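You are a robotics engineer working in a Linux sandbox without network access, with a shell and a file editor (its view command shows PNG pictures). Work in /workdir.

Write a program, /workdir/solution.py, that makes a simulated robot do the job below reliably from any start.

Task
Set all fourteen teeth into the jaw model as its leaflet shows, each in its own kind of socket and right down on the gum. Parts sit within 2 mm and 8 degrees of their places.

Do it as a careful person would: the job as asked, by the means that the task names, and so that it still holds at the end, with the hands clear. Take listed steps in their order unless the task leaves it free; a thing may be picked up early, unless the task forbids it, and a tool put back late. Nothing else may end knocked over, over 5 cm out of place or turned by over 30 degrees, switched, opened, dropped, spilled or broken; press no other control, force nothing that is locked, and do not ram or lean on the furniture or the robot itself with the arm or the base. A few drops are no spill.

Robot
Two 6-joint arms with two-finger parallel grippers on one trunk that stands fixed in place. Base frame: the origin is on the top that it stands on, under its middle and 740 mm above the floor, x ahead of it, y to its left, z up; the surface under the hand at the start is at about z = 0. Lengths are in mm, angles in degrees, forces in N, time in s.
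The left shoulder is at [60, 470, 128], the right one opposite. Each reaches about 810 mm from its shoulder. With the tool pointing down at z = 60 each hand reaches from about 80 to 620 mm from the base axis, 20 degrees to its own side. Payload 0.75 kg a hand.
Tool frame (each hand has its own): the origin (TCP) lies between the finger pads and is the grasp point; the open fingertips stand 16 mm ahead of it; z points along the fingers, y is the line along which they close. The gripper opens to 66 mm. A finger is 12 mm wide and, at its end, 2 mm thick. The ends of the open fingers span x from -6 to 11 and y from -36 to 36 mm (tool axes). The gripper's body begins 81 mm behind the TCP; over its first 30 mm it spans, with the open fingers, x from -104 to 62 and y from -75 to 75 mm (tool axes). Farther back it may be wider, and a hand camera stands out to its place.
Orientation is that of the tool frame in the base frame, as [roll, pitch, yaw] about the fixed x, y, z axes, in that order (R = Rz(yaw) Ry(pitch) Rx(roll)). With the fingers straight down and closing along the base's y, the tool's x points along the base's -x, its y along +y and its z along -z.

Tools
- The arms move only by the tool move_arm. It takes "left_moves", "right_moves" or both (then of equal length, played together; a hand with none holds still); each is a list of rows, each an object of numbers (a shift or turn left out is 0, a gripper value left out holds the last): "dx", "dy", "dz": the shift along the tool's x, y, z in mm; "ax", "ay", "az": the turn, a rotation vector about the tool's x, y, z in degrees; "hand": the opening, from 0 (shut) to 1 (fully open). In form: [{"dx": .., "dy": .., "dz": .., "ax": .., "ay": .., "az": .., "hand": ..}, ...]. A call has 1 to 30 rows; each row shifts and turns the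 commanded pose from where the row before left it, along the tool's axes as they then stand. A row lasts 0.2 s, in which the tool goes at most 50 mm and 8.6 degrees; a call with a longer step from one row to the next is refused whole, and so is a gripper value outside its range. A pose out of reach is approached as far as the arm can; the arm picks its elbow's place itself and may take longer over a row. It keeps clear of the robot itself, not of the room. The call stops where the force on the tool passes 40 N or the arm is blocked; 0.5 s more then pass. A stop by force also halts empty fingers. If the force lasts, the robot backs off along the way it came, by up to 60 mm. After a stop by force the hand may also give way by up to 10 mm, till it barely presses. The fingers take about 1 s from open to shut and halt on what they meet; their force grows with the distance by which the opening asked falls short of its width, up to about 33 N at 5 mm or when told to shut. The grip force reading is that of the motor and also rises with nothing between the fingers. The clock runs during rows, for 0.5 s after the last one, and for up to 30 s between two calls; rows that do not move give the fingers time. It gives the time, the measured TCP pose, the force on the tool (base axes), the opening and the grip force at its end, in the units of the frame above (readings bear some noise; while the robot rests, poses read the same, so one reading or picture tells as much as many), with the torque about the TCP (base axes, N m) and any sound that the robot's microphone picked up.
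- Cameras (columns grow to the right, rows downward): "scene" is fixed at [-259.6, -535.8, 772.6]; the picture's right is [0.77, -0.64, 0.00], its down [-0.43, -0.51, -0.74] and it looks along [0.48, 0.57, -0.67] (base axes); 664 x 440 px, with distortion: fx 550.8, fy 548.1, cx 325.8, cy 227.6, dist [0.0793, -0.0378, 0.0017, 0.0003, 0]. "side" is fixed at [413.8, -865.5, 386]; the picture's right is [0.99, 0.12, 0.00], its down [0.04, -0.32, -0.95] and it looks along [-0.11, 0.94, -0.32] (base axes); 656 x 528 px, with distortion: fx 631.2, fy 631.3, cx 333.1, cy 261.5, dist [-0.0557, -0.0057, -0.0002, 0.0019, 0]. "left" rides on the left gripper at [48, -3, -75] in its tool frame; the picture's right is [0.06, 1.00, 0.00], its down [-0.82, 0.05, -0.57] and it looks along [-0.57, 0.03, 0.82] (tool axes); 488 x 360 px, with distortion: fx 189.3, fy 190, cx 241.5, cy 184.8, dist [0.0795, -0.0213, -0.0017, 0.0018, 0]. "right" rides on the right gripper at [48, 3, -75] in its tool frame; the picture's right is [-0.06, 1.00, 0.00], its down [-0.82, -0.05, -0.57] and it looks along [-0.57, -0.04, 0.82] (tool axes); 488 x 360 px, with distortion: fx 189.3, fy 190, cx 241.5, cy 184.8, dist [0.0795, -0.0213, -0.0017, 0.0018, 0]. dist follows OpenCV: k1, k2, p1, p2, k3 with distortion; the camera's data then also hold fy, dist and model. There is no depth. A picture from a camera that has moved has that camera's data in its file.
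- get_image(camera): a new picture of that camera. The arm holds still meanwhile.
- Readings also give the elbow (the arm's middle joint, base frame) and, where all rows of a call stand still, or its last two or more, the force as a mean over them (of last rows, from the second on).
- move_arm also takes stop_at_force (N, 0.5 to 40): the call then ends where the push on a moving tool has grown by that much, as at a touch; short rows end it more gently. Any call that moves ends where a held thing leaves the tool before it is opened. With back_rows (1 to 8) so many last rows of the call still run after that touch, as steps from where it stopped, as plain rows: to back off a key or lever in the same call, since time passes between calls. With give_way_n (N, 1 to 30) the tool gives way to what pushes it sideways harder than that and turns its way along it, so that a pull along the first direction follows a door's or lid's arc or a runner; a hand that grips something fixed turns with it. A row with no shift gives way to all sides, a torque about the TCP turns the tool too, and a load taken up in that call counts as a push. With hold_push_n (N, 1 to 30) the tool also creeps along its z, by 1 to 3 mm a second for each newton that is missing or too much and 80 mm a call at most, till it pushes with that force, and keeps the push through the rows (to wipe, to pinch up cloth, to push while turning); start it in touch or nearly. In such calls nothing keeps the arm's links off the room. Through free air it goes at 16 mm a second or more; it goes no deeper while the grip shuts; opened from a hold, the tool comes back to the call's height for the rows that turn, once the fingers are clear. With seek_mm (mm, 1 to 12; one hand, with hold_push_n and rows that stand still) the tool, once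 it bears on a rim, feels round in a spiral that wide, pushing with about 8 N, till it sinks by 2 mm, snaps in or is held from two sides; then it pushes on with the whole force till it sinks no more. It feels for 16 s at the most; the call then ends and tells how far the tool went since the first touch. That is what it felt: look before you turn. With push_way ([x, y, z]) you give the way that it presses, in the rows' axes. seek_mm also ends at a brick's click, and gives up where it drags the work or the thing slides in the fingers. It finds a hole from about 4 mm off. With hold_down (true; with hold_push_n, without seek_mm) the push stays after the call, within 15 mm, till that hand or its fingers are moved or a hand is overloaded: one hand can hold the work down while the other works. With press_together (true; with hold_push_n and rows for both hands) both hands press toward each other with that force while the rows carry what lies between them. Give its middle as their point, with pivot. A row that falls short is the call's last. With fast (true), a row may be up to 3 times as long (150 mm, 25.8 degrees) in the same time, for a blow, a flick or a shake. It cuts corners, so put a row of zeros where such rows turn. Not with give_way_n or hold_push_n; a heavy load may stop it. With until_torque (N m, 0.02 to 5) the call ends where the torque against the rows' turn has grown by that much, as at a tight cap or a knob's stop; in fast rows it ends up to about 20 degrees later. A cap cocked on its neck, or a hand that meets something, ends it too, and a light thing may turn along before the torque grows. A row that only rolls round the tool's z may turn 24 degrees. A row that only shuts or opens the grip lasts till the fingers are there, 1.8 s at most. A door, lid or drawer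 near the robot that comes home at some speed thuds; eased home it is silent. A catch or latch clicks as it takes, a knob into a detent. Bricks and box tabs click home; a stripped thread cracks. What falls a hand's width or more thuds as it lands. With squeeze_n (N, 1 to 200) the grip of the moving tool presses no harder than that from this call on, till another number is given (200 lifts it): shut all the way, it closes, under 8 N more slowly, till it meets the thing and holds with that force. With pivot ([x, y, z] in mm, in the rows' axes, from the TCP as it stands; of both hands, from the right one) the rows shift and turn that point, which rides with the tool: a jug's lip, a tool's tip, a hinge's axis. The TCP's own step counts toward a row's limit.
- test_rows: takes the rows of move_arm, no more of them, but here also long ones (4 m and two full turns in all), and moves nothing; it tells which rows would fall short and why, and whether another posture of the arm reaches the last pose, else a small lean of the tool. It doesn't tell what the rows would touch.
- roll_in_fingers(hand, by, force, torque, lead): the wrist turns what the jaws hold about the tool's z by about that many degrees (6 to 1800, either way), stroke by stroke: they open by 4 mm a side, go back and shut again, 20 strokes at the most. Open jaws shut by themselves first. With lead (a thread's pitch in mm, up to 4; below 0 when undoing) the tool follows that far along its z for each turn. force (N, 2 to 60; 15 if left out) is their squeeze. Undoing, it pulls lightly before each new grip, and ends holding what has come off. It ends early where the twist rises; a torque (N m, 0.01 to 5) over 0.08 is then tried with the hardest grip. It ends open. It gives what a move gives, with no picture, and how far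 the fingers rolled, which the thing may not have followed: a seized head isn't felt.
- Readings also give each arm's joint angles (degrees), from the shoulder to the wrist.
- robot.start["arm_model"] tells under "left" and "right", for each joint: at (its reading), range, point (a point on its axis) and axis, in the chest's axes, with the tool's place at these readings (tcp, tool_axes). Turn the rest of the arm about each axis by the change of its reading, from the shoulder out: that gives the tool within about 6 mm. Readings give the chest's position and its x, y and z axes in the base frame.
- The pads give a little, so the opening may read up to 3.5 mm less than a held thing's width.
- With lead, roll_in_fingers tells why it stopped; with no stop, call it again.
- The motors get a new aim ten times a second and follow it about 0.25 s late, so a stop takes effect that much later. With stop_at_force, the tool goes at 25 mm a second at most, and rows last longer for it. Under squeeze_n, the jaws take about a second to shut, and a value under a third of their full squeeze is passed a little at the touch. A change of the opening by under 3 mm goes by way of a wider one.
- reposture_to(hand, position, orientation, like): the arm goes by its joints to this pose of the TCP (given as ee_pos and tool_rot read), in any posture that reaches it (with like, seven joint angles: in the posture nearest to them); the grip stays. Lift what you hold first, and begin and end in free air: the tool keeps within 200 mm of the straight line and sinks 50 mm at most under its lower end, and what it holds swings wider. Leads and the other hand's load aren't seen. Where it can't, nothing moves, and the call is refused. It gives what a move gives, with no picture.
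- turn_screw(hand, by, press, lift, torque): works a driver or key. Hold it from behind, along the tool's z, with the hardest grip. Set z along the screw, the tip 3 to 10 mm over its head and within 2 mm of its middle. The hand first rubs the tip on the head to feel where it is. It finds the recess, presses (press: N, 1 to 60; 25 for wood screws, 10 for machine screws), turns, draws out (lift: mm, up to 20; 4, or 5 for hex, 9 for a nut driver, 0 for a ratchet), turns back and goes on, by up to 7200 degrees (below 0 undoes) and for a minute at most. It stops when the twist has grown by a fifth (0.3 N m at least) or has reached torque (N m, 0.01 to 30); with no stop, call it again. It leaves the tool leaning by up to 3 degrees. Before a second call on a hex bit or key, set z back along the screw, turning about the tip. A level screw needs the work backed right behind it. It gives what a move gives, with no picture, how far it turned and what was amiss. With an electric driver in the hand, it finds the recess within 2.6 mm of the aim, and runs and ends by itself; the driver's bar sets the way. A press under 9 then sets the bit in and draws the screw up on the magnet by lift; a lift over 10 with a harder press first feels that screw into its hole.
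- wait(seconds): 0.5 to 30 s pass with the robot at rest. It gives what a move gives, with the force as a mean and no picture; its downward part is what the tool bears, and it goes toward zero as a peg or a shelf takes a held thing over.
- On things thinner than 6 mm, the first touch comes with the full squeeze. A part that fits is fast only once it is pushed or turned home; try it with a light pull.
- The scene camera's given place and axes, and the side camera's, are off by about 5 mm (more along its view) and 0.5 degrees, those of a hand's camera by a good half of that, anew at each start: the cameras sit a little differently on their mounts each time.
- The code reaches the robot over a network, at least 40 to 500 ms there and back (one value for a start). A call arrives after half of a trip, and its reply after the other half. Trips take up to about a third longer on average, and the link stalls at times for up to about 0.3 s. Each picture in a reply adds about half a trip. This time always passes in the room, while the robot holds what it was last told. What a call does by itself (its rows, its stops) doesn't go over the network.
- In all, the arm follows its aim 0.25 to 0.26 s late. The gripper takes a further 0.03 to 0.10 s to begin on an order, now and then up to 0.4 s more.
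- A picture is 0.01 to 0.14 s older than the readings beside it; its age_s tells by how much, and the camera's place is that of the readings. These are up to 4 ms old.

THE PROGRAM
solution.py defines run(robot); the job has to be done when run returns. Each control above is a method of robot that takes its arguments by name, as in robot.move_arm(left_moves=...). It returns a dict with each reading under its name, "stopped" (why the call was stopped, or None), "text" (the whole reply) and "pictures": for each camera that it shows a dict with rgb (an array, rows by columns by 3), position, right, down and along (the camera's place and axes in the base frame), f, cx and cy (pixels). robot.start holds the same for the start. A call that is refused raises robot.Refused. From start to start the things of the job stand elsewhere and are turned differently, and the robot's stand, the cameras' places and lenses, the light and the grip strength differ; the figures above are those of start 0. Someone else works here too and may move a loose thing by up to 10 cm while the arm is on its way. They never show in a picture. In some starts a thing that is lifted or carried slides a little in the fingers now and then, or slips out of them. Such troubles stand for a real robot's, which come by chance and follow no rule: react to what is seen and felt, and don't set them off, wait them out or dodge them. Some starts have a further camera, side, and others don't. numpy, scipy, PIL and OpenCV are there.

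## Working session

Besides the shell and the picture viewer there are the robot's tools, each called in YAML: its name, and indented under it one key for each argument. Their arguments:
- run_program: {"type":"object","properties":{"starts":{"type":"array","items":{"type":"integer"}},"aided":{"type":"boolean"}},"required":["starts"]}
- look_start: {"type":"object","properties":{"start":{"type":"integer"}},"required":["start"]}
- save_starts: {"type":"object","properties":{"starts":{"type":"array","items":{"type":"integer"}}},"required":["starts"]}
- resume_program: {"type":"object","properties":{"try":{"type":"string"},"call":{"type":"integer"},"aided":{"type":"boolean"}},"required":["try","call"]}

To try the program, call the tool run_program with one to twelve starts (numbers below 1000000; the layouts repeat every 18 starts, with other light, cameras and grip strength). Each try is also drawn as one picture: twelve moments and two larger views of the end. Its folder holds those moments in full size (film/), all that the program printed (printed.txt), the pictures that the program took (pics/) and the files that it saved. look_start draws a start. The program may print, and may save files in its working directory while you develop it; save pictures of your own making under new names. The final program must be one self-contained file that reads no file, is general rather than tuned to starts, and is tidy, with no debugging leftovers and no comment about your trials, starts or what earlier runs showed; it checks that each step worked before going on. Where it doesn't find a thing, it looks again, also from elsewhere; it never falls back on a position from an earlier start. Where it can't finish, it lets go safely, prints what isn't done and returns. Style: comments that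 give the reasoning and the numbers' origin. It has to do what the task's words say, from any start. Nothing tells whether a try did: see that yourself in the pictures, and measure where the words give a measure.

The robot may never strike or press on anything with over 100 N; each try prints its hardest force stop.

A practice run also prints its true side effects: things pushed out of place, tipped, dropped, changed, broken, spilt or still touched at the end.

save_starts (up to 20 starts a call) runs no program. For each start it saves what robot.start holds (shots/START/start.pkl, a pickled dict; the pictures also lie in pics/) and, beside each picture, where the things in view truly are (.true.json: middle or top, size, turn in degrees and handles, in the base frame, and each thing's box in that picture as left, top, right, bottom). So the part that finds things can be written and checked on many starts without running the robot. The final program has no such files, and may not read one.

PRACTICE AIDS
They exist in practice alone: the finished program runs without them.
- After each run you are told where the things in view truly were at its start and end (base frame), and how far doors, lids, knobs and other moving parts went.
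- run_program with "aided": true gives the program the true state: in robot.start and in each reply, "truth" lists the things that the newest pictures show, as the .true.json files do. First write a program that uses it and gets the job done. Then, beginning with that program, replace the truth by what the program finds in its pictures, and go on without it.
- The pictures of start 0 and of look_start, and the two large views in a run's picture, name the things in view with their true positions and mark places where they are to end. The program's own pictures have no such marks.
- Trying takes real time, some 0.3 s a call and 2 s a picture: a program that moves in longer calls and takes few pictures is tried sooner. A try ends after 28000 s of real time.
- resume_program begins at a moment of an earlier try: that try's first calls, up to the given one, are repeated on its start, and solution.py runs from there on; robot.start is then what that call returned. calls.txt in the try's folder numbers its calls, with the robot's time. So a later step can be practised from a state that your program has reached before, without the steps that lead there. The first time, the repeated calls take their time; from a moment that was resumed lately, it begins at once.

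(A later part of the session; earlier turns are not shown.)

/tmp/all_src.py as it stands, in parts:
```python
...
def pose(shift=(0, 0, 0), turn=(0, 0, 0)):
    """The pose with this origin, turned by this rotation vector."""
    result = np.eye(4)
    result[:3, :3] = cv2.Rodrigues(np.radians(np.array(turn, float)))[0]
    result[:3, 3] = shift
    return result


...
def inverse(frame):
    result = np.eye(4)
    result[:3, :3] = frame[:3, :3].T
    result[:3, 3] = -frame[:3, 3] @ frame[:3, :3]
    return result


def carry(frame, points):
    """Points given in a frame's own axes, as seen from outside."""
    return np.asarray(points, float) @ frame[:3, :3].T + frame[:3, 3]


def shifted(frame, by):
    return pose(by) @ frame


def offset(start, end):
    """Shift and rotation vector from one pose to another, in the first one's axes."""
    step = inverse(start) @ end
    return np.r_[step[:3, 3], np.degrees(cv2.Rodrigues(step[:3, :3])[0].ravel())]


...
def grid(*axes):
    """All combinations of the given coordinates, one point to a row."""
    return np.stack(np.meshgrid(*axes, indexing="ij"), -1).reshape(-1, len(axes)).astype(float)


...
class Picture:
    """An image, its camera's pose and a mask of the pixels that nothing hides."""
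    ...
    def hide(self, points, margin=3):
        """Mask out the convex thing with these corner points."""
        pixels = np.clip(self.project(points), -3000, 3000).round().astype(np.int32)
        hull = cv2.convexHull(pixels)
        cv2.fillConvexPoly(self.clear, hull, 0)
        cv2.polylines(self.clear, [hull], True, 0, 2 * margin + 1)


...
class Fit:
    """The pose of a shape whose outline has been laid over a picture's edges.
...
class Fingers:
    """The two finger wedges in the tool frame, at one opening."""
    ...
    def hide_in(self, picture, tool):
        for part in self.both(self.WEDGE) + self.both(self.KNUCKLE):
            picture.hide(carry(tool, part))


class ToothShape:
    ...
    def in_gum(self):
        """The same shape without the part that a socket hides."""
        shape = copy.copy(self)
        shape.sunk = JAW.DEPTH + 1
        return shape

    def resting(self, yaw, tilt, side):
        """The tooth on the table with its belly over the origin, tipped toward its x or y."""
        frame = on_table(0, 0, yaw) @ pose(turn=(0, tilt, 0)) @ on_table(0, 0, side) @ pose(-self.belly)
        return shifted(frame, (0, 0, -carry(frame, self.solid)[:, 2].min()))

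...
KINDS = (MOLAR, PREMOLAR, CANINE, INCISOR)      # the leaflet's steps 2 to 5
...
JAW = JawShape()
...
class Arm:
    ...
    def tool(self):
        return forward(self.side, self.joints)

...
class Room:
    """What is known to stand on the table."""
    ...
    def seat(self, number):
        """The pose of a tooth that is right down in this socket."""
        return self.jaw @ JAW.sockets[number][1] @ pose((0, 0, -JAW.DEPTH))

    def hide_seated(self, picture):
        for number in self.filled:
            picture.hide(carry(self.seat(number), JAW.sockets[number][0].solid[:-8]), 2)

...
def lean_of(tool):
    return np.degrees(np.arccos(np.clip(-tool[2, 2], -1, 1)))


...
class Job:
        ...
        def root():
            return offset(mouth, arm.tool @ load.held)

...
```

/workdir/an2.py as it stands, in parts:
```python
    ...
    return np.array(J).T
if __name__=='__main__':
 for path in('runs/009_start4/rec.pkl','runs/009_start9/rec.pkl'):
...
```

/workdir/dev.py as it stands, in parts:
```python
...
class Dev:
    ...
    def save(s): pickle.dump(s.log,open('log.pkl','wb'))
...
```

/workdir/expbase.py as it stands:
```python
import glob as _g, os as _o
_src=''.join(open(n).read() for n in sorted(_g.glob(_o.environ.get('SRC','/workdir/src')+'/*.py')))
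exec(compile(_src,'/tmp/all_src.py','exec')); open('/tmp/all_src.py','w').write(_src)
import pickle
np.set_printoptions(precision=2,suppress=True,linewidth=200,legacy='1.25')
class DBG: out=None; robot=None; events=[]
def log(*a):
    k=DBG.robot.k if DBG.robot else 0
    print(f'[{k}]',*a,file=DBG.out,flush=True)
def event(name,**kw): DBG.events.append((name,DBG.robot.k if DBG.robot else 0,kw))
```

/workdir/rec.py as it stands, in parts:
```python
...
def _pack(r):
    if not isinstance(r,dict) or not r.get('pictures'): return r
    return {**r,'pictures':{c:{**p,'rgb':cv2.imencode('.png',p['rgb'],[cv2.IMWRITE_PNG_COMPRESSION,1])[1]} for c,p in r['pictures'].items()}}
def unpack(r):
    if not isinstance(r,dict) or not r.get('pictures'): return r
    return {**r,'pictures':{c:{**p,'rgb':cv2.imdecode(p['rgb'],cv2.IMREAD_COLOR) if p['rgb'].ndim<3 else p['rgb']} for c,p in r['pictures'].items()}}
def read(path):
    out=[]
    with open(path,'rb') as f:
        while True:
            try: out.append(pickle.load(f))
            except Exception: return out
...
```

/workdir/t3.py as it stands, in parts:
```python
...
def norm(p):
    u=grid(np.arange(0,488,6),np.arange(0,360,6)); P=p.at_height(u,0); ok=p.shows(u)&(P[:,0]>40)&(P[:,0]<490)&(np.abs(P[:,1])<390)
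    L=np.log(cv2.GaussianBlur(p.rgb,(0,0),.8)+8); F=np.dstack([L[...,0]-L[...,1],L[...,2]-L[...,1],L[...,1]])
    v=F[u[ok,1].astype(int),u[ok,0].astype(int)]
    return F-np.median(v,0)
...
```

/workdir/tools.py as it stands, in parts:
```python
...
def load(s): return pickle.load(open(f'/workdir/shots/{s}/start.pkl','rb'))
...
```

```bash
cd /workdir; cat > t11.py <<'EOF'
from expbase import *
for k in KINDS:
    c=k.crown.reshape(15,-1,3); A=np.array([ConvexHull(r[:,:2]).volume for r in c]); z=c[:,0,2]
    V=np.trapezoid(A,z); Vr=4*k.root[0]*k.root[1]*k.root[2]; com=np.array([0,0,(np.trapezoid(A*z,z)+Vr*k.root[2]/2)/(V+Vr)])
    ts=np.arange(0,181); ss=np.arange(-10,101,5)
    H=np.array([[carry(k.resting(0,t,s),com)[2] for s in ss] for t in ts])
    out=[]
    for i in range(20,180):
        for j in range(2,len(ss)-2):
            if H[i,j]<=H[max(i-2,0):i+3,j-1:j+2].min()+1e-9:
                out.append((ts[i],ss[j],round(H[i,j],1),'centre z',round(carry(k.resting(0,ts[i],ss[j]),(0,0,(k.height+2)/2))[2],1)))
    print(k.name,com[2].round(1),out)
EOF
python t11.py; grep -h " grip " runs/01[34]*/log.txt | tr -d '[]' | python -c "
import sys,numpy as np
a=np.array([[float(x) for x in l.split()[2:5]] for l in sys.stdin]); r=np.hypot(a[:,0],a[:,1]); print(len(a),np.percentile(r,[50,75,90,97,100]),np.percentile(a[:,2],[0,10,50,90,100]))"
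cat > t12.py <<'EOF'
from expbase import *
import glob,sys,collections
D=collections.defaultdict(list)
for f in sorted(glob.glob(f'runs/{sys.argv[1]}/events.pkl')):
    for n,k,e in pickle.load(open(f,'rb')):
        if n=='seated':
            d=e['tool'][:3,:3].T@((e['tool']@e['held'])[:3,3]-carry(e['mouth'],(0,0,-18)))
            s=np.sign((e['mouth'][:3,0]@e['tool'][:3,0])); o=offset(e['mouth'],e['tool']@e['held'])
            D[JAW.sockets[e['number']][0].name].append([o[0]*s,o[1]*s*(-1),o[2],o[5],lean_of(e['tool']),e['side']=='left'])
for k,v in D.items():
    v=np.array(v); print(k,len(v),'mean',v.mean(0)[:4],'sd',v.std(0)[:4],'left',v[v[:,5]>0].mean(0)[:4],'right',v[v[:,5]==0].mean(0)[:4],'lean',v[v[:,4]>10][:,0])
EOF
python t12.py '014*'
```

```text
molar 21.8 [(73, 90, 14.0, 'centre z', 13.4), (79, 0, 14.8, 'centre z', 14.5), (82, 35, 16.3, 'centre z', 16.1), (129, 40, 19.4, 'centre z', 20.6), (140, 40, 19.5, 'centre z', 20.9)]
premolar 21.7 [(84, 0, 9.6, 'centre z', 9.6), (88, 80, 11.5, 'centre z', 11.5), (88, 90, 11.5, 'centre z', 11.5)]
canine 23.0 [(84, 0, 9.0, 'centre z', 9.1), (90, 80, 10.4, 'centre z', 10.4), (90, 90, 10.4, 'centre z', 10.4)]
incisor 23.0 [(85, 0, 7.2, 'centre z', 7.2), (90, 65, 8.7, 'centre z', 8.7), (90, 90, 8.5, 'centre z', 8.5)]
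molar 24 mean [ -0.42   0.13 -17.38  -0.04] sd [1.01 0.37 1.05 0.29] left [ -0.36   0.14 -17.39  -0.02] right [ -0.6    0.09 -17.32  -0.12] lean [ 0.22  0.15  0.75  1.67  0.81 -0.59 -1.1  -0.64  2.41 -0.34 -2.23]
premolar 21 mean [ -1.15   0.21 -16.97  -0.18] sd [1.1  0.37 0.83 0.3 ] left [ -1.17   0.27 -16.98  -0.27] right [ -1.12   0.11 -16.95  -0.05] lean [-2.48 -3.83 -0.2  -2.29  1.02 -1.44  0.57 -3.21]
canine 10 mean [ -1.01   0.02 -17.88  -0.04] sd [0.86 0.34 1.14 0.47] left [ -0.25   0.39 -17.52  -0.28] right [ -1.33  -0.14 -18.03   0.07] lean [-1.59 -0.23 -0.46 -2.94  0.2 ]
incisor 15 mean [ -1.31  -0.07 -17.82  -0.11] sd [0.49 0.29 0.93 0.24] left [ -1.27  -0.12 -17.01  -0.06] right [ -1.33  -0.04 -18.36  -0.14] lean [-2.04 -0.58 -1.54 -1.05]Traceback (most recent call last):
  File "<string>", line 3, in <module>
    a=np.array([[float(x) for x in l.split()[2:5]] for l in sys.stdin]); r=np.hypot(a[:,0],a[:,1]); print(len(a),np.percentile(r,[50,75,90,97,100]),np.percentile(a[:,2],[0,10,50,90,100]))
                 ~~~~~^^^
ValueError: could not convert string to float: 'Trying'
```

```bash
cd /workdir; cat > mkins.py <<'EOF'
from expbase import *
import glob,sys,rec
out=[]
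for f in sorted(sum([glob.glob(f'runs/{p}/events.pkl') for p in sys.argv[1:]],[])):
    R=rec.read(f.replace('events','rec')); cur=[]
    for n,k,e in pickle.load(open(f,'rb')):
        if n=='inhand':
            prev=R[k-2][1]
            first=e['clean'] and any(row.get('hand')==0 for m in prev.values() if isinstance(m,list) for row in m)
            if first: cur=[]
            cur.append((k,e,R[k][2]['pictures'],R[k][2].get('truth')))
        if n=='seated': out.append((f.split('/')[1],cur,e)); cur=[]
pickle.dump(out,open('ins.pkl','wb')); print(len(out))
EOF
python mkins.py '014*'; cat > t13.py <<'EOF'
from expbase import *
import rec,collections
INS=pickle.load(open('ins.pkl','rb')); K={k.name:k for k in KINDS}
def pic(e,d):
    d=list(rec.unpack({'pictures':d})['pictures'].values())[0]; return Picture(d,e['camera'])
INS=[(n,[(k,e,pic(e,d)) for k,e,d,t in cur],s) for n,cur,s in INS]
def res(s,held):
    sg=np.sign(s['mouth'][:3,0]@s['tool'][:3,0]); o=offset(s['mouth'],s['tool']@held); return [o[0]*sg,-o[1]*sg,o[2]+18,o[4]*sg]
def fit(p,kind,tool,g,spread,reaches=(3,3,2,2),starts=((0,0,0),)):
    belly=pose(carry(g,kind.belly)); fs=[]
    for x,z,pitch in starts:
        pv=tool@belly@pose((x,0,z)); fs.append(Fit(p,kind,pv@pose(turn=(0,pitch,0))@inverse(belly)@g,spread,reaches,pv))
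    f=max(fs,key=lambda f:f.share); return f.share,inverse(tool)@f.pose
def report(name,fn):
    D=collections.defaultdict(list)
    for n,cur,s in INS:
        kind=K[cur[0][1]['kind']]; r=res(s,fn(kind,cur)); D[kind.name].append(r+[lean_of(s['tool'])*np.sign(-s['tool'][2,0])])
    al=np.vstack([np.array(v)-np.r_[np.median(v,0)[:4],0] for v in D.values()])
    print(f'{name:28s}',' '.join(f'{k[0]} {np.median(v,0)[0]:.1f}±{np.std(v,0)[0]:.2f}' for k,v in D.items()),'| all sd',al.std(0)[:4],'up',al[abs(al[:,4])<8][:,0].std().round(2),'lean+',al[al[:,4]>8][:,0].mean().round(1),al[al[:,4]>8][:,0].std().round(1),'lean-',al[al[:,4]<-8][:,0].mean().round(1),al[al[:,4]<-8][:,0].std().round(1))
if __name__=='__main__':
    report('as run',lambda k,c:c[-1][1]['held'])
    report('prior only',lambda k,c:c[0][1]['gripped'])
    for sp in[(.8,.6,1.5,1.5,3,2),(.8,.6,1.5,1.5,1,2),(.8,.6,1.5,1,.3,2),(.4,.6,1.5,1,.3,2),(.3,.6,.5,1,.3,2),(.15,.6,1.5,1,.15,2)]:
        report(f'first {sp}',lambda k,c:fit(c[0][2],k,c[0][1]['tool'],c[0][1]['gripped'],sp)[1])
        report(f'last {sp}',lambda k,c:fit(c[-1][2],k,c[-1][1]['tool'],c[0][1]['gripped'],sp)[1])
EOF
python t13.py
```

```text
70
as run                       m -0.5±1.01 p -1.0±1.10 c -0.9±0.86 i -1.4±0.49 | all sd [0.94 0.36 1.   0.37] up 0.45 lean+ -1.3 0.8 lean- 0.9 0.9
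prior only                   m -0.7±0.95 p -1.2±1.14 c -1.1±1.01 i -1.2±0.53 | all sd [0.95 0.59 1.27 1.52] up 0.58 lean+ -1.2 0.9 lean- 0.6 1.1
first (0.8, 0.6, 1.5, 1.5, 3, 2) m -0.7±0.85 p -1.3±1.10 c -1.3±0.94 i -1.4±0.42 | all sd [0.88 0.44 1.14 1.49] up 0.43 lean+ -1.1 1.1 lean- 0.7 0.9
last (0.8, 0.6, 1.5, 1.5, 3, 2) m -0.6±1.12 p -1.0±1.16 c -0.8±0.93 i -1.3±0.38 | all sd [1.   0.37 1.25 1.22] up 0.39 lean+ -1.7 1.2 lean- 0.7 0.8
first (0.8, 0.6, 1.5, 1.5, 1, 2) m -0.9±0.72 p -1.2±1.08 c -1.3±0.82 i -1.4±0.39 | all sd [0.81 0.42 1.15 1.41] up 0.4 lean+ -1.1 1.0 lean- 0.7 0.7
last (0.8, 0.6, 1.5, 1.5, 1, 2) m -0.7±0.76 p -1.0±1.06 c -0.9±0.85 i -1.3±0.37 | all sd [0.82 0.36 1.24 1.18] up 0.4 lean+ -1.4 0.8 lean- 0.5 0.8
first (0.8, 0.6, 1.5, 1, 0.3, 2) m -0.7±0.74 p -1.2±1.12 c -1.3±0.79 i -1.4±0.37 | all sd [0.82 0.46 1.15 1.48] up 0.43 lean+ -1.2 1.0 lean- 0.6 0.7
last (0.8, 0.6, 1.5, 1, 0.3, 2) m -0.7±0.70 p -1.0±0.99 c -1.0±0.81 i -1.4±0.39 | all sd [0.77 0.38 1.25 1.45] up 0.42 lean+ -1.1 0.7 lean- 0.5 0.8
first (0.4, 0.6, 1.5, 1, 0.3, 2) m -0.7±0.74 p -1.2±1.11 c -1.2±0.79 i -1.3±0.38 | all sd [0.82 0.46 1.14 1.48] up 0.43 lean+ -1.2 1.0 lean- 0.6 0.8
last (0.4, 0.6, 1.5, 1, 0.3, 2) m -0.7±0.70 p -1.0±0.96 c -0.9±0.82 i -1.3±0.40 | all sd [0.76 0.38 1.2  1.45] up 0.4 lean+ -1.1 0.6 lean- 0.5 0.9
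first (0.3, 0.6, 0.5, 1, 0.3, 2) m -0.7±0.75 p -1.2±1.10 c -1.2±0.79 i -1.3±0.41 | all sd [0.83 0.45 1.14 1.49] up 0.44 lean+ -1.2 1.0 lean- 0.6 0.8
last (0.3, 0.6, 0.5, 1, 0.3, 2) m -0.7±0.70 p -1.0±1.00 c -0.9±0.81 i -1.3±0.43 | all sd [0.78 0.38 1.08 1.44] up 0.41 lean+ -1.2 0.7 lean- 0.5 0.8
first (0.15, 0.6, 1.5, 1, 0.15, 2) m -0.7±0.76 p -1.2±1.13 c -1.1±0.81 i -1.3±0.44 | all sd [0.85 0.47 1.2  1.51] up 0.48 lean+ -1.1 0.9 lean- 0.6 0.9
last (0.15, 0.6, 1.5, 1, 0.15, 2) m -0.7±0.71 p -1.0±0.91 c -0.9±0.84 i -1.2±0.45 | all sd [0.76 0.38 1.15 1.5 ] up 0.43 lean+ -1.0 0.6 lean- 0.4 0.9
```

```bash
cd /workdir; cat > t14.py <<'EOF'
from expbase import *
import glob,rec,collections,tools
def seat_fit(picture,jaw,number,filled,heights=(0,4,8,12,16)):
    kind,socket=JAW.sockets[number]; seat=jaw@socket@pose((0,0,-JAW.DEPTH)); eye=picture.camera[:3,3]
    p=copy.copy(picture); p.clear=picture.clear.copy()
    for n in filled:
        o=jaw@JAW.sockets[n][1]@pose((0,0,-JAW.DEPTH))
        if n!=number and np.linalg.norm(o[:3,3]-eye)<np.linalg.norm(seat[:3,3]-eye)+3: p.hide(carry(o,JAW.sockets[n][0].solid[:-8]),1)
    fs=[Fit(p,kind.in_gum(),seat@pose((0,0,h)),(.4,.4,2,.6,.6,1),(3,2,2),seat@pose((0,0,h+25))) for h in heights]
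    return [(round(float(f.share),2),round(float(offset(seat,f.pose)[2]),1),round(f.count),round(float(f.doubt[2]),2)) for f in fs]
D=collections.defaultdict(list); ims=[]
for f in sorted(glob.glob('runs/014*/events.pkl')):
    R=rec.read(f.replace('events','rec'))
    for n,k,e in pickle.load(open(f,'rb')):
        if n in('after','inspect'):
            p=Picture(list(rec.unpack(R[k][2])['pictures'].values())[0],e['picture']); Fingers(e['opening']).hide_in(p,e['tool'])
            q=copy.copy(p); q.clear=p.clear.copy(); room=Room(e['jaw']); room.filled=e['filled']; room.hide_seated(q)
            j=Fit(q,JAW,e['jaw'],(3,3,2,.6,.6,1),(10,8,6,4,3,2,2),pivot=shifted(e['jaw'],(0,0,37)))
            if n=='inspect' and len(e['filled'])>10: ims.append(p.rgb.astype(np.uint8))
            for m in ([e['number']] if n=='after' else range(14)):
                r=seat_fit(p,j.pose,m,e['filled']); b=max(r,key=lambda x:x[0]*(x[2]>8))
                D[n,JAW.sockets[m][0].name,m in e['filled']].append((j.share,j.count,*r[0],*b))
for k,v in sorted(D.items()):
    v=np.array(v); print(k,len(v),'jaw',np.percentile(v[:,0],[0,50]),np.percentile(v[:,1],[0,50])); v=v[v[:,4]>(15 if k[2] else 0)]
    print('    n',len(v),'share0',np.percentile(v[:,2],[0,10,50,100]),'h0',np.percentile(v[:,3],[0,10,50,90,100]),'doubt',np.median(v[:,5]),'best share',np.percentile(v[:,6],[50,100]),'best h',np.percentile(v[:,7],[0,50,90,100]))
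tools.save('show',tools.grid(ims[:6],3))
EOF
python t14.py
```

```text
('after', 'canine', True) 10 jaw [0.9  0.93] [ 97.62 135.08]
    n 10 share0 [0.9  0.91 0.94 0.99] h0 [-1.   -0.37  1.15  2.21  2.3 ] doubt 0.575 best share [0.94 0.99] best h [-1.    1.15  2.21  2.3 ]
('after', 'incisor', True) 15 jaw [0.89 0.92] [ 92.72 114.31]
    n 15 share0 [0.87 0.87 0.97 0.99] h0 [-0.2   1.06  1.8   2.16  2.5 ] doubt 0.64 best share [0.97 0.99] best h [-0.2   1.8   2.16  2.5 ]
('after', 'molar', True) 24 jaw [0.86 0.9 ] [ 36.95 162.47]
    n 24 share0 [0.91 0.92 0.95 0.99] h0 [-2.3  -1.87 -0.95 -0.2   0.6 ] doubt 0.325 best share [0.95 0.99] best h [-2.3  -0.95 -0.2   0.6 ]
('after', 'premolar', True) 21 jaw [0.86 0.91] [ 61.26 146.65]
    n 21 share0 [0.91 0.93 0.97 0.99] h0 [-0.2 -0.1  1.1  1.8  1.9] doubt 0.5 best share [0.97 0.99] best h [-0.2  1.1  1.8  1.9]
('inspect', 'canine', False) 56 jaw [0.89 0.95] [208.31 241.53]
    n 56 share0 [0.14 0.23 0.34 0.56] h0 [-5.1  -3.8  -0.05  2.7   4.6 ] doubt 0.585 best share [0.43 0.67] best h [-5.1  7.6 14.3 20.1]
('inspect', 'canine', True) 40 jaw [0.86 0.97] [ 88.22 108.07]
    n 36 share0 [0.91 0.94 0.97 0.99] h0 [0.7  1.55 2.3  2.55 3.  ] doubt 0.35 best share [0.97 0.99] best h [0.7 2.3 2.6 3.3]
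('inspect', 'incisor', False) 132 jaw [0.89 0.95] [103.62 233.92]
    n 125 share0 [0.1  0.2  0.32 0.55] h0 [-5.5 -2.9  0.   2.3  3.9] doubt 0.78 best share [0.42 0.64] best h [-5.5   7.4  15.96 20.  ]
('inspect', 'incisor', True) 60 jaw [0.86 0.96] [ 88.22 100.02]
    n 34 share0 [0.63 0.8  0.96 0.99] h0 [-0.9 -0.5  2.1  2.4  2.8] doubt 0.36 best share [0.96 0.99] best h [-0.8   2.1   2.57  3.3 ]
('inspect', 'molar', True) 192 jaw [0.86 0.96] [ 88.22 220.44]
    n 158 share0 [0.68 0.78 0.9  0.99] h0 [-1.5  0.5  1.7  2.1  2.8] doubt 0.295 best share [0.9  0.99] best h [-1.5  1.7  2.2  3.6]
('inspect', 'premolar', False) 108 jaw [0.89 0.95] [208.31 242.35]
    n 106 share0 [0.11 0.21 0.35 0.62] h0 [-5.6  -4.15 -0.65  2.    3.3 ] doubt 0.49 best share [0.43 0.83] best h [-5.6   7.05 17.35 21.9 ]
('inspect', 'premolar', True) 84 jaw [0.86 0.97] [ 88.22 108.19]
    n 72 share0 [0.8  0.86 0.95 0.99] h0 [0.8  1.41 2.   2.7  3.1 ] doubt 0.34 best share [0.95 0.99] best h [0.8 2.  2.7 3.2]
```

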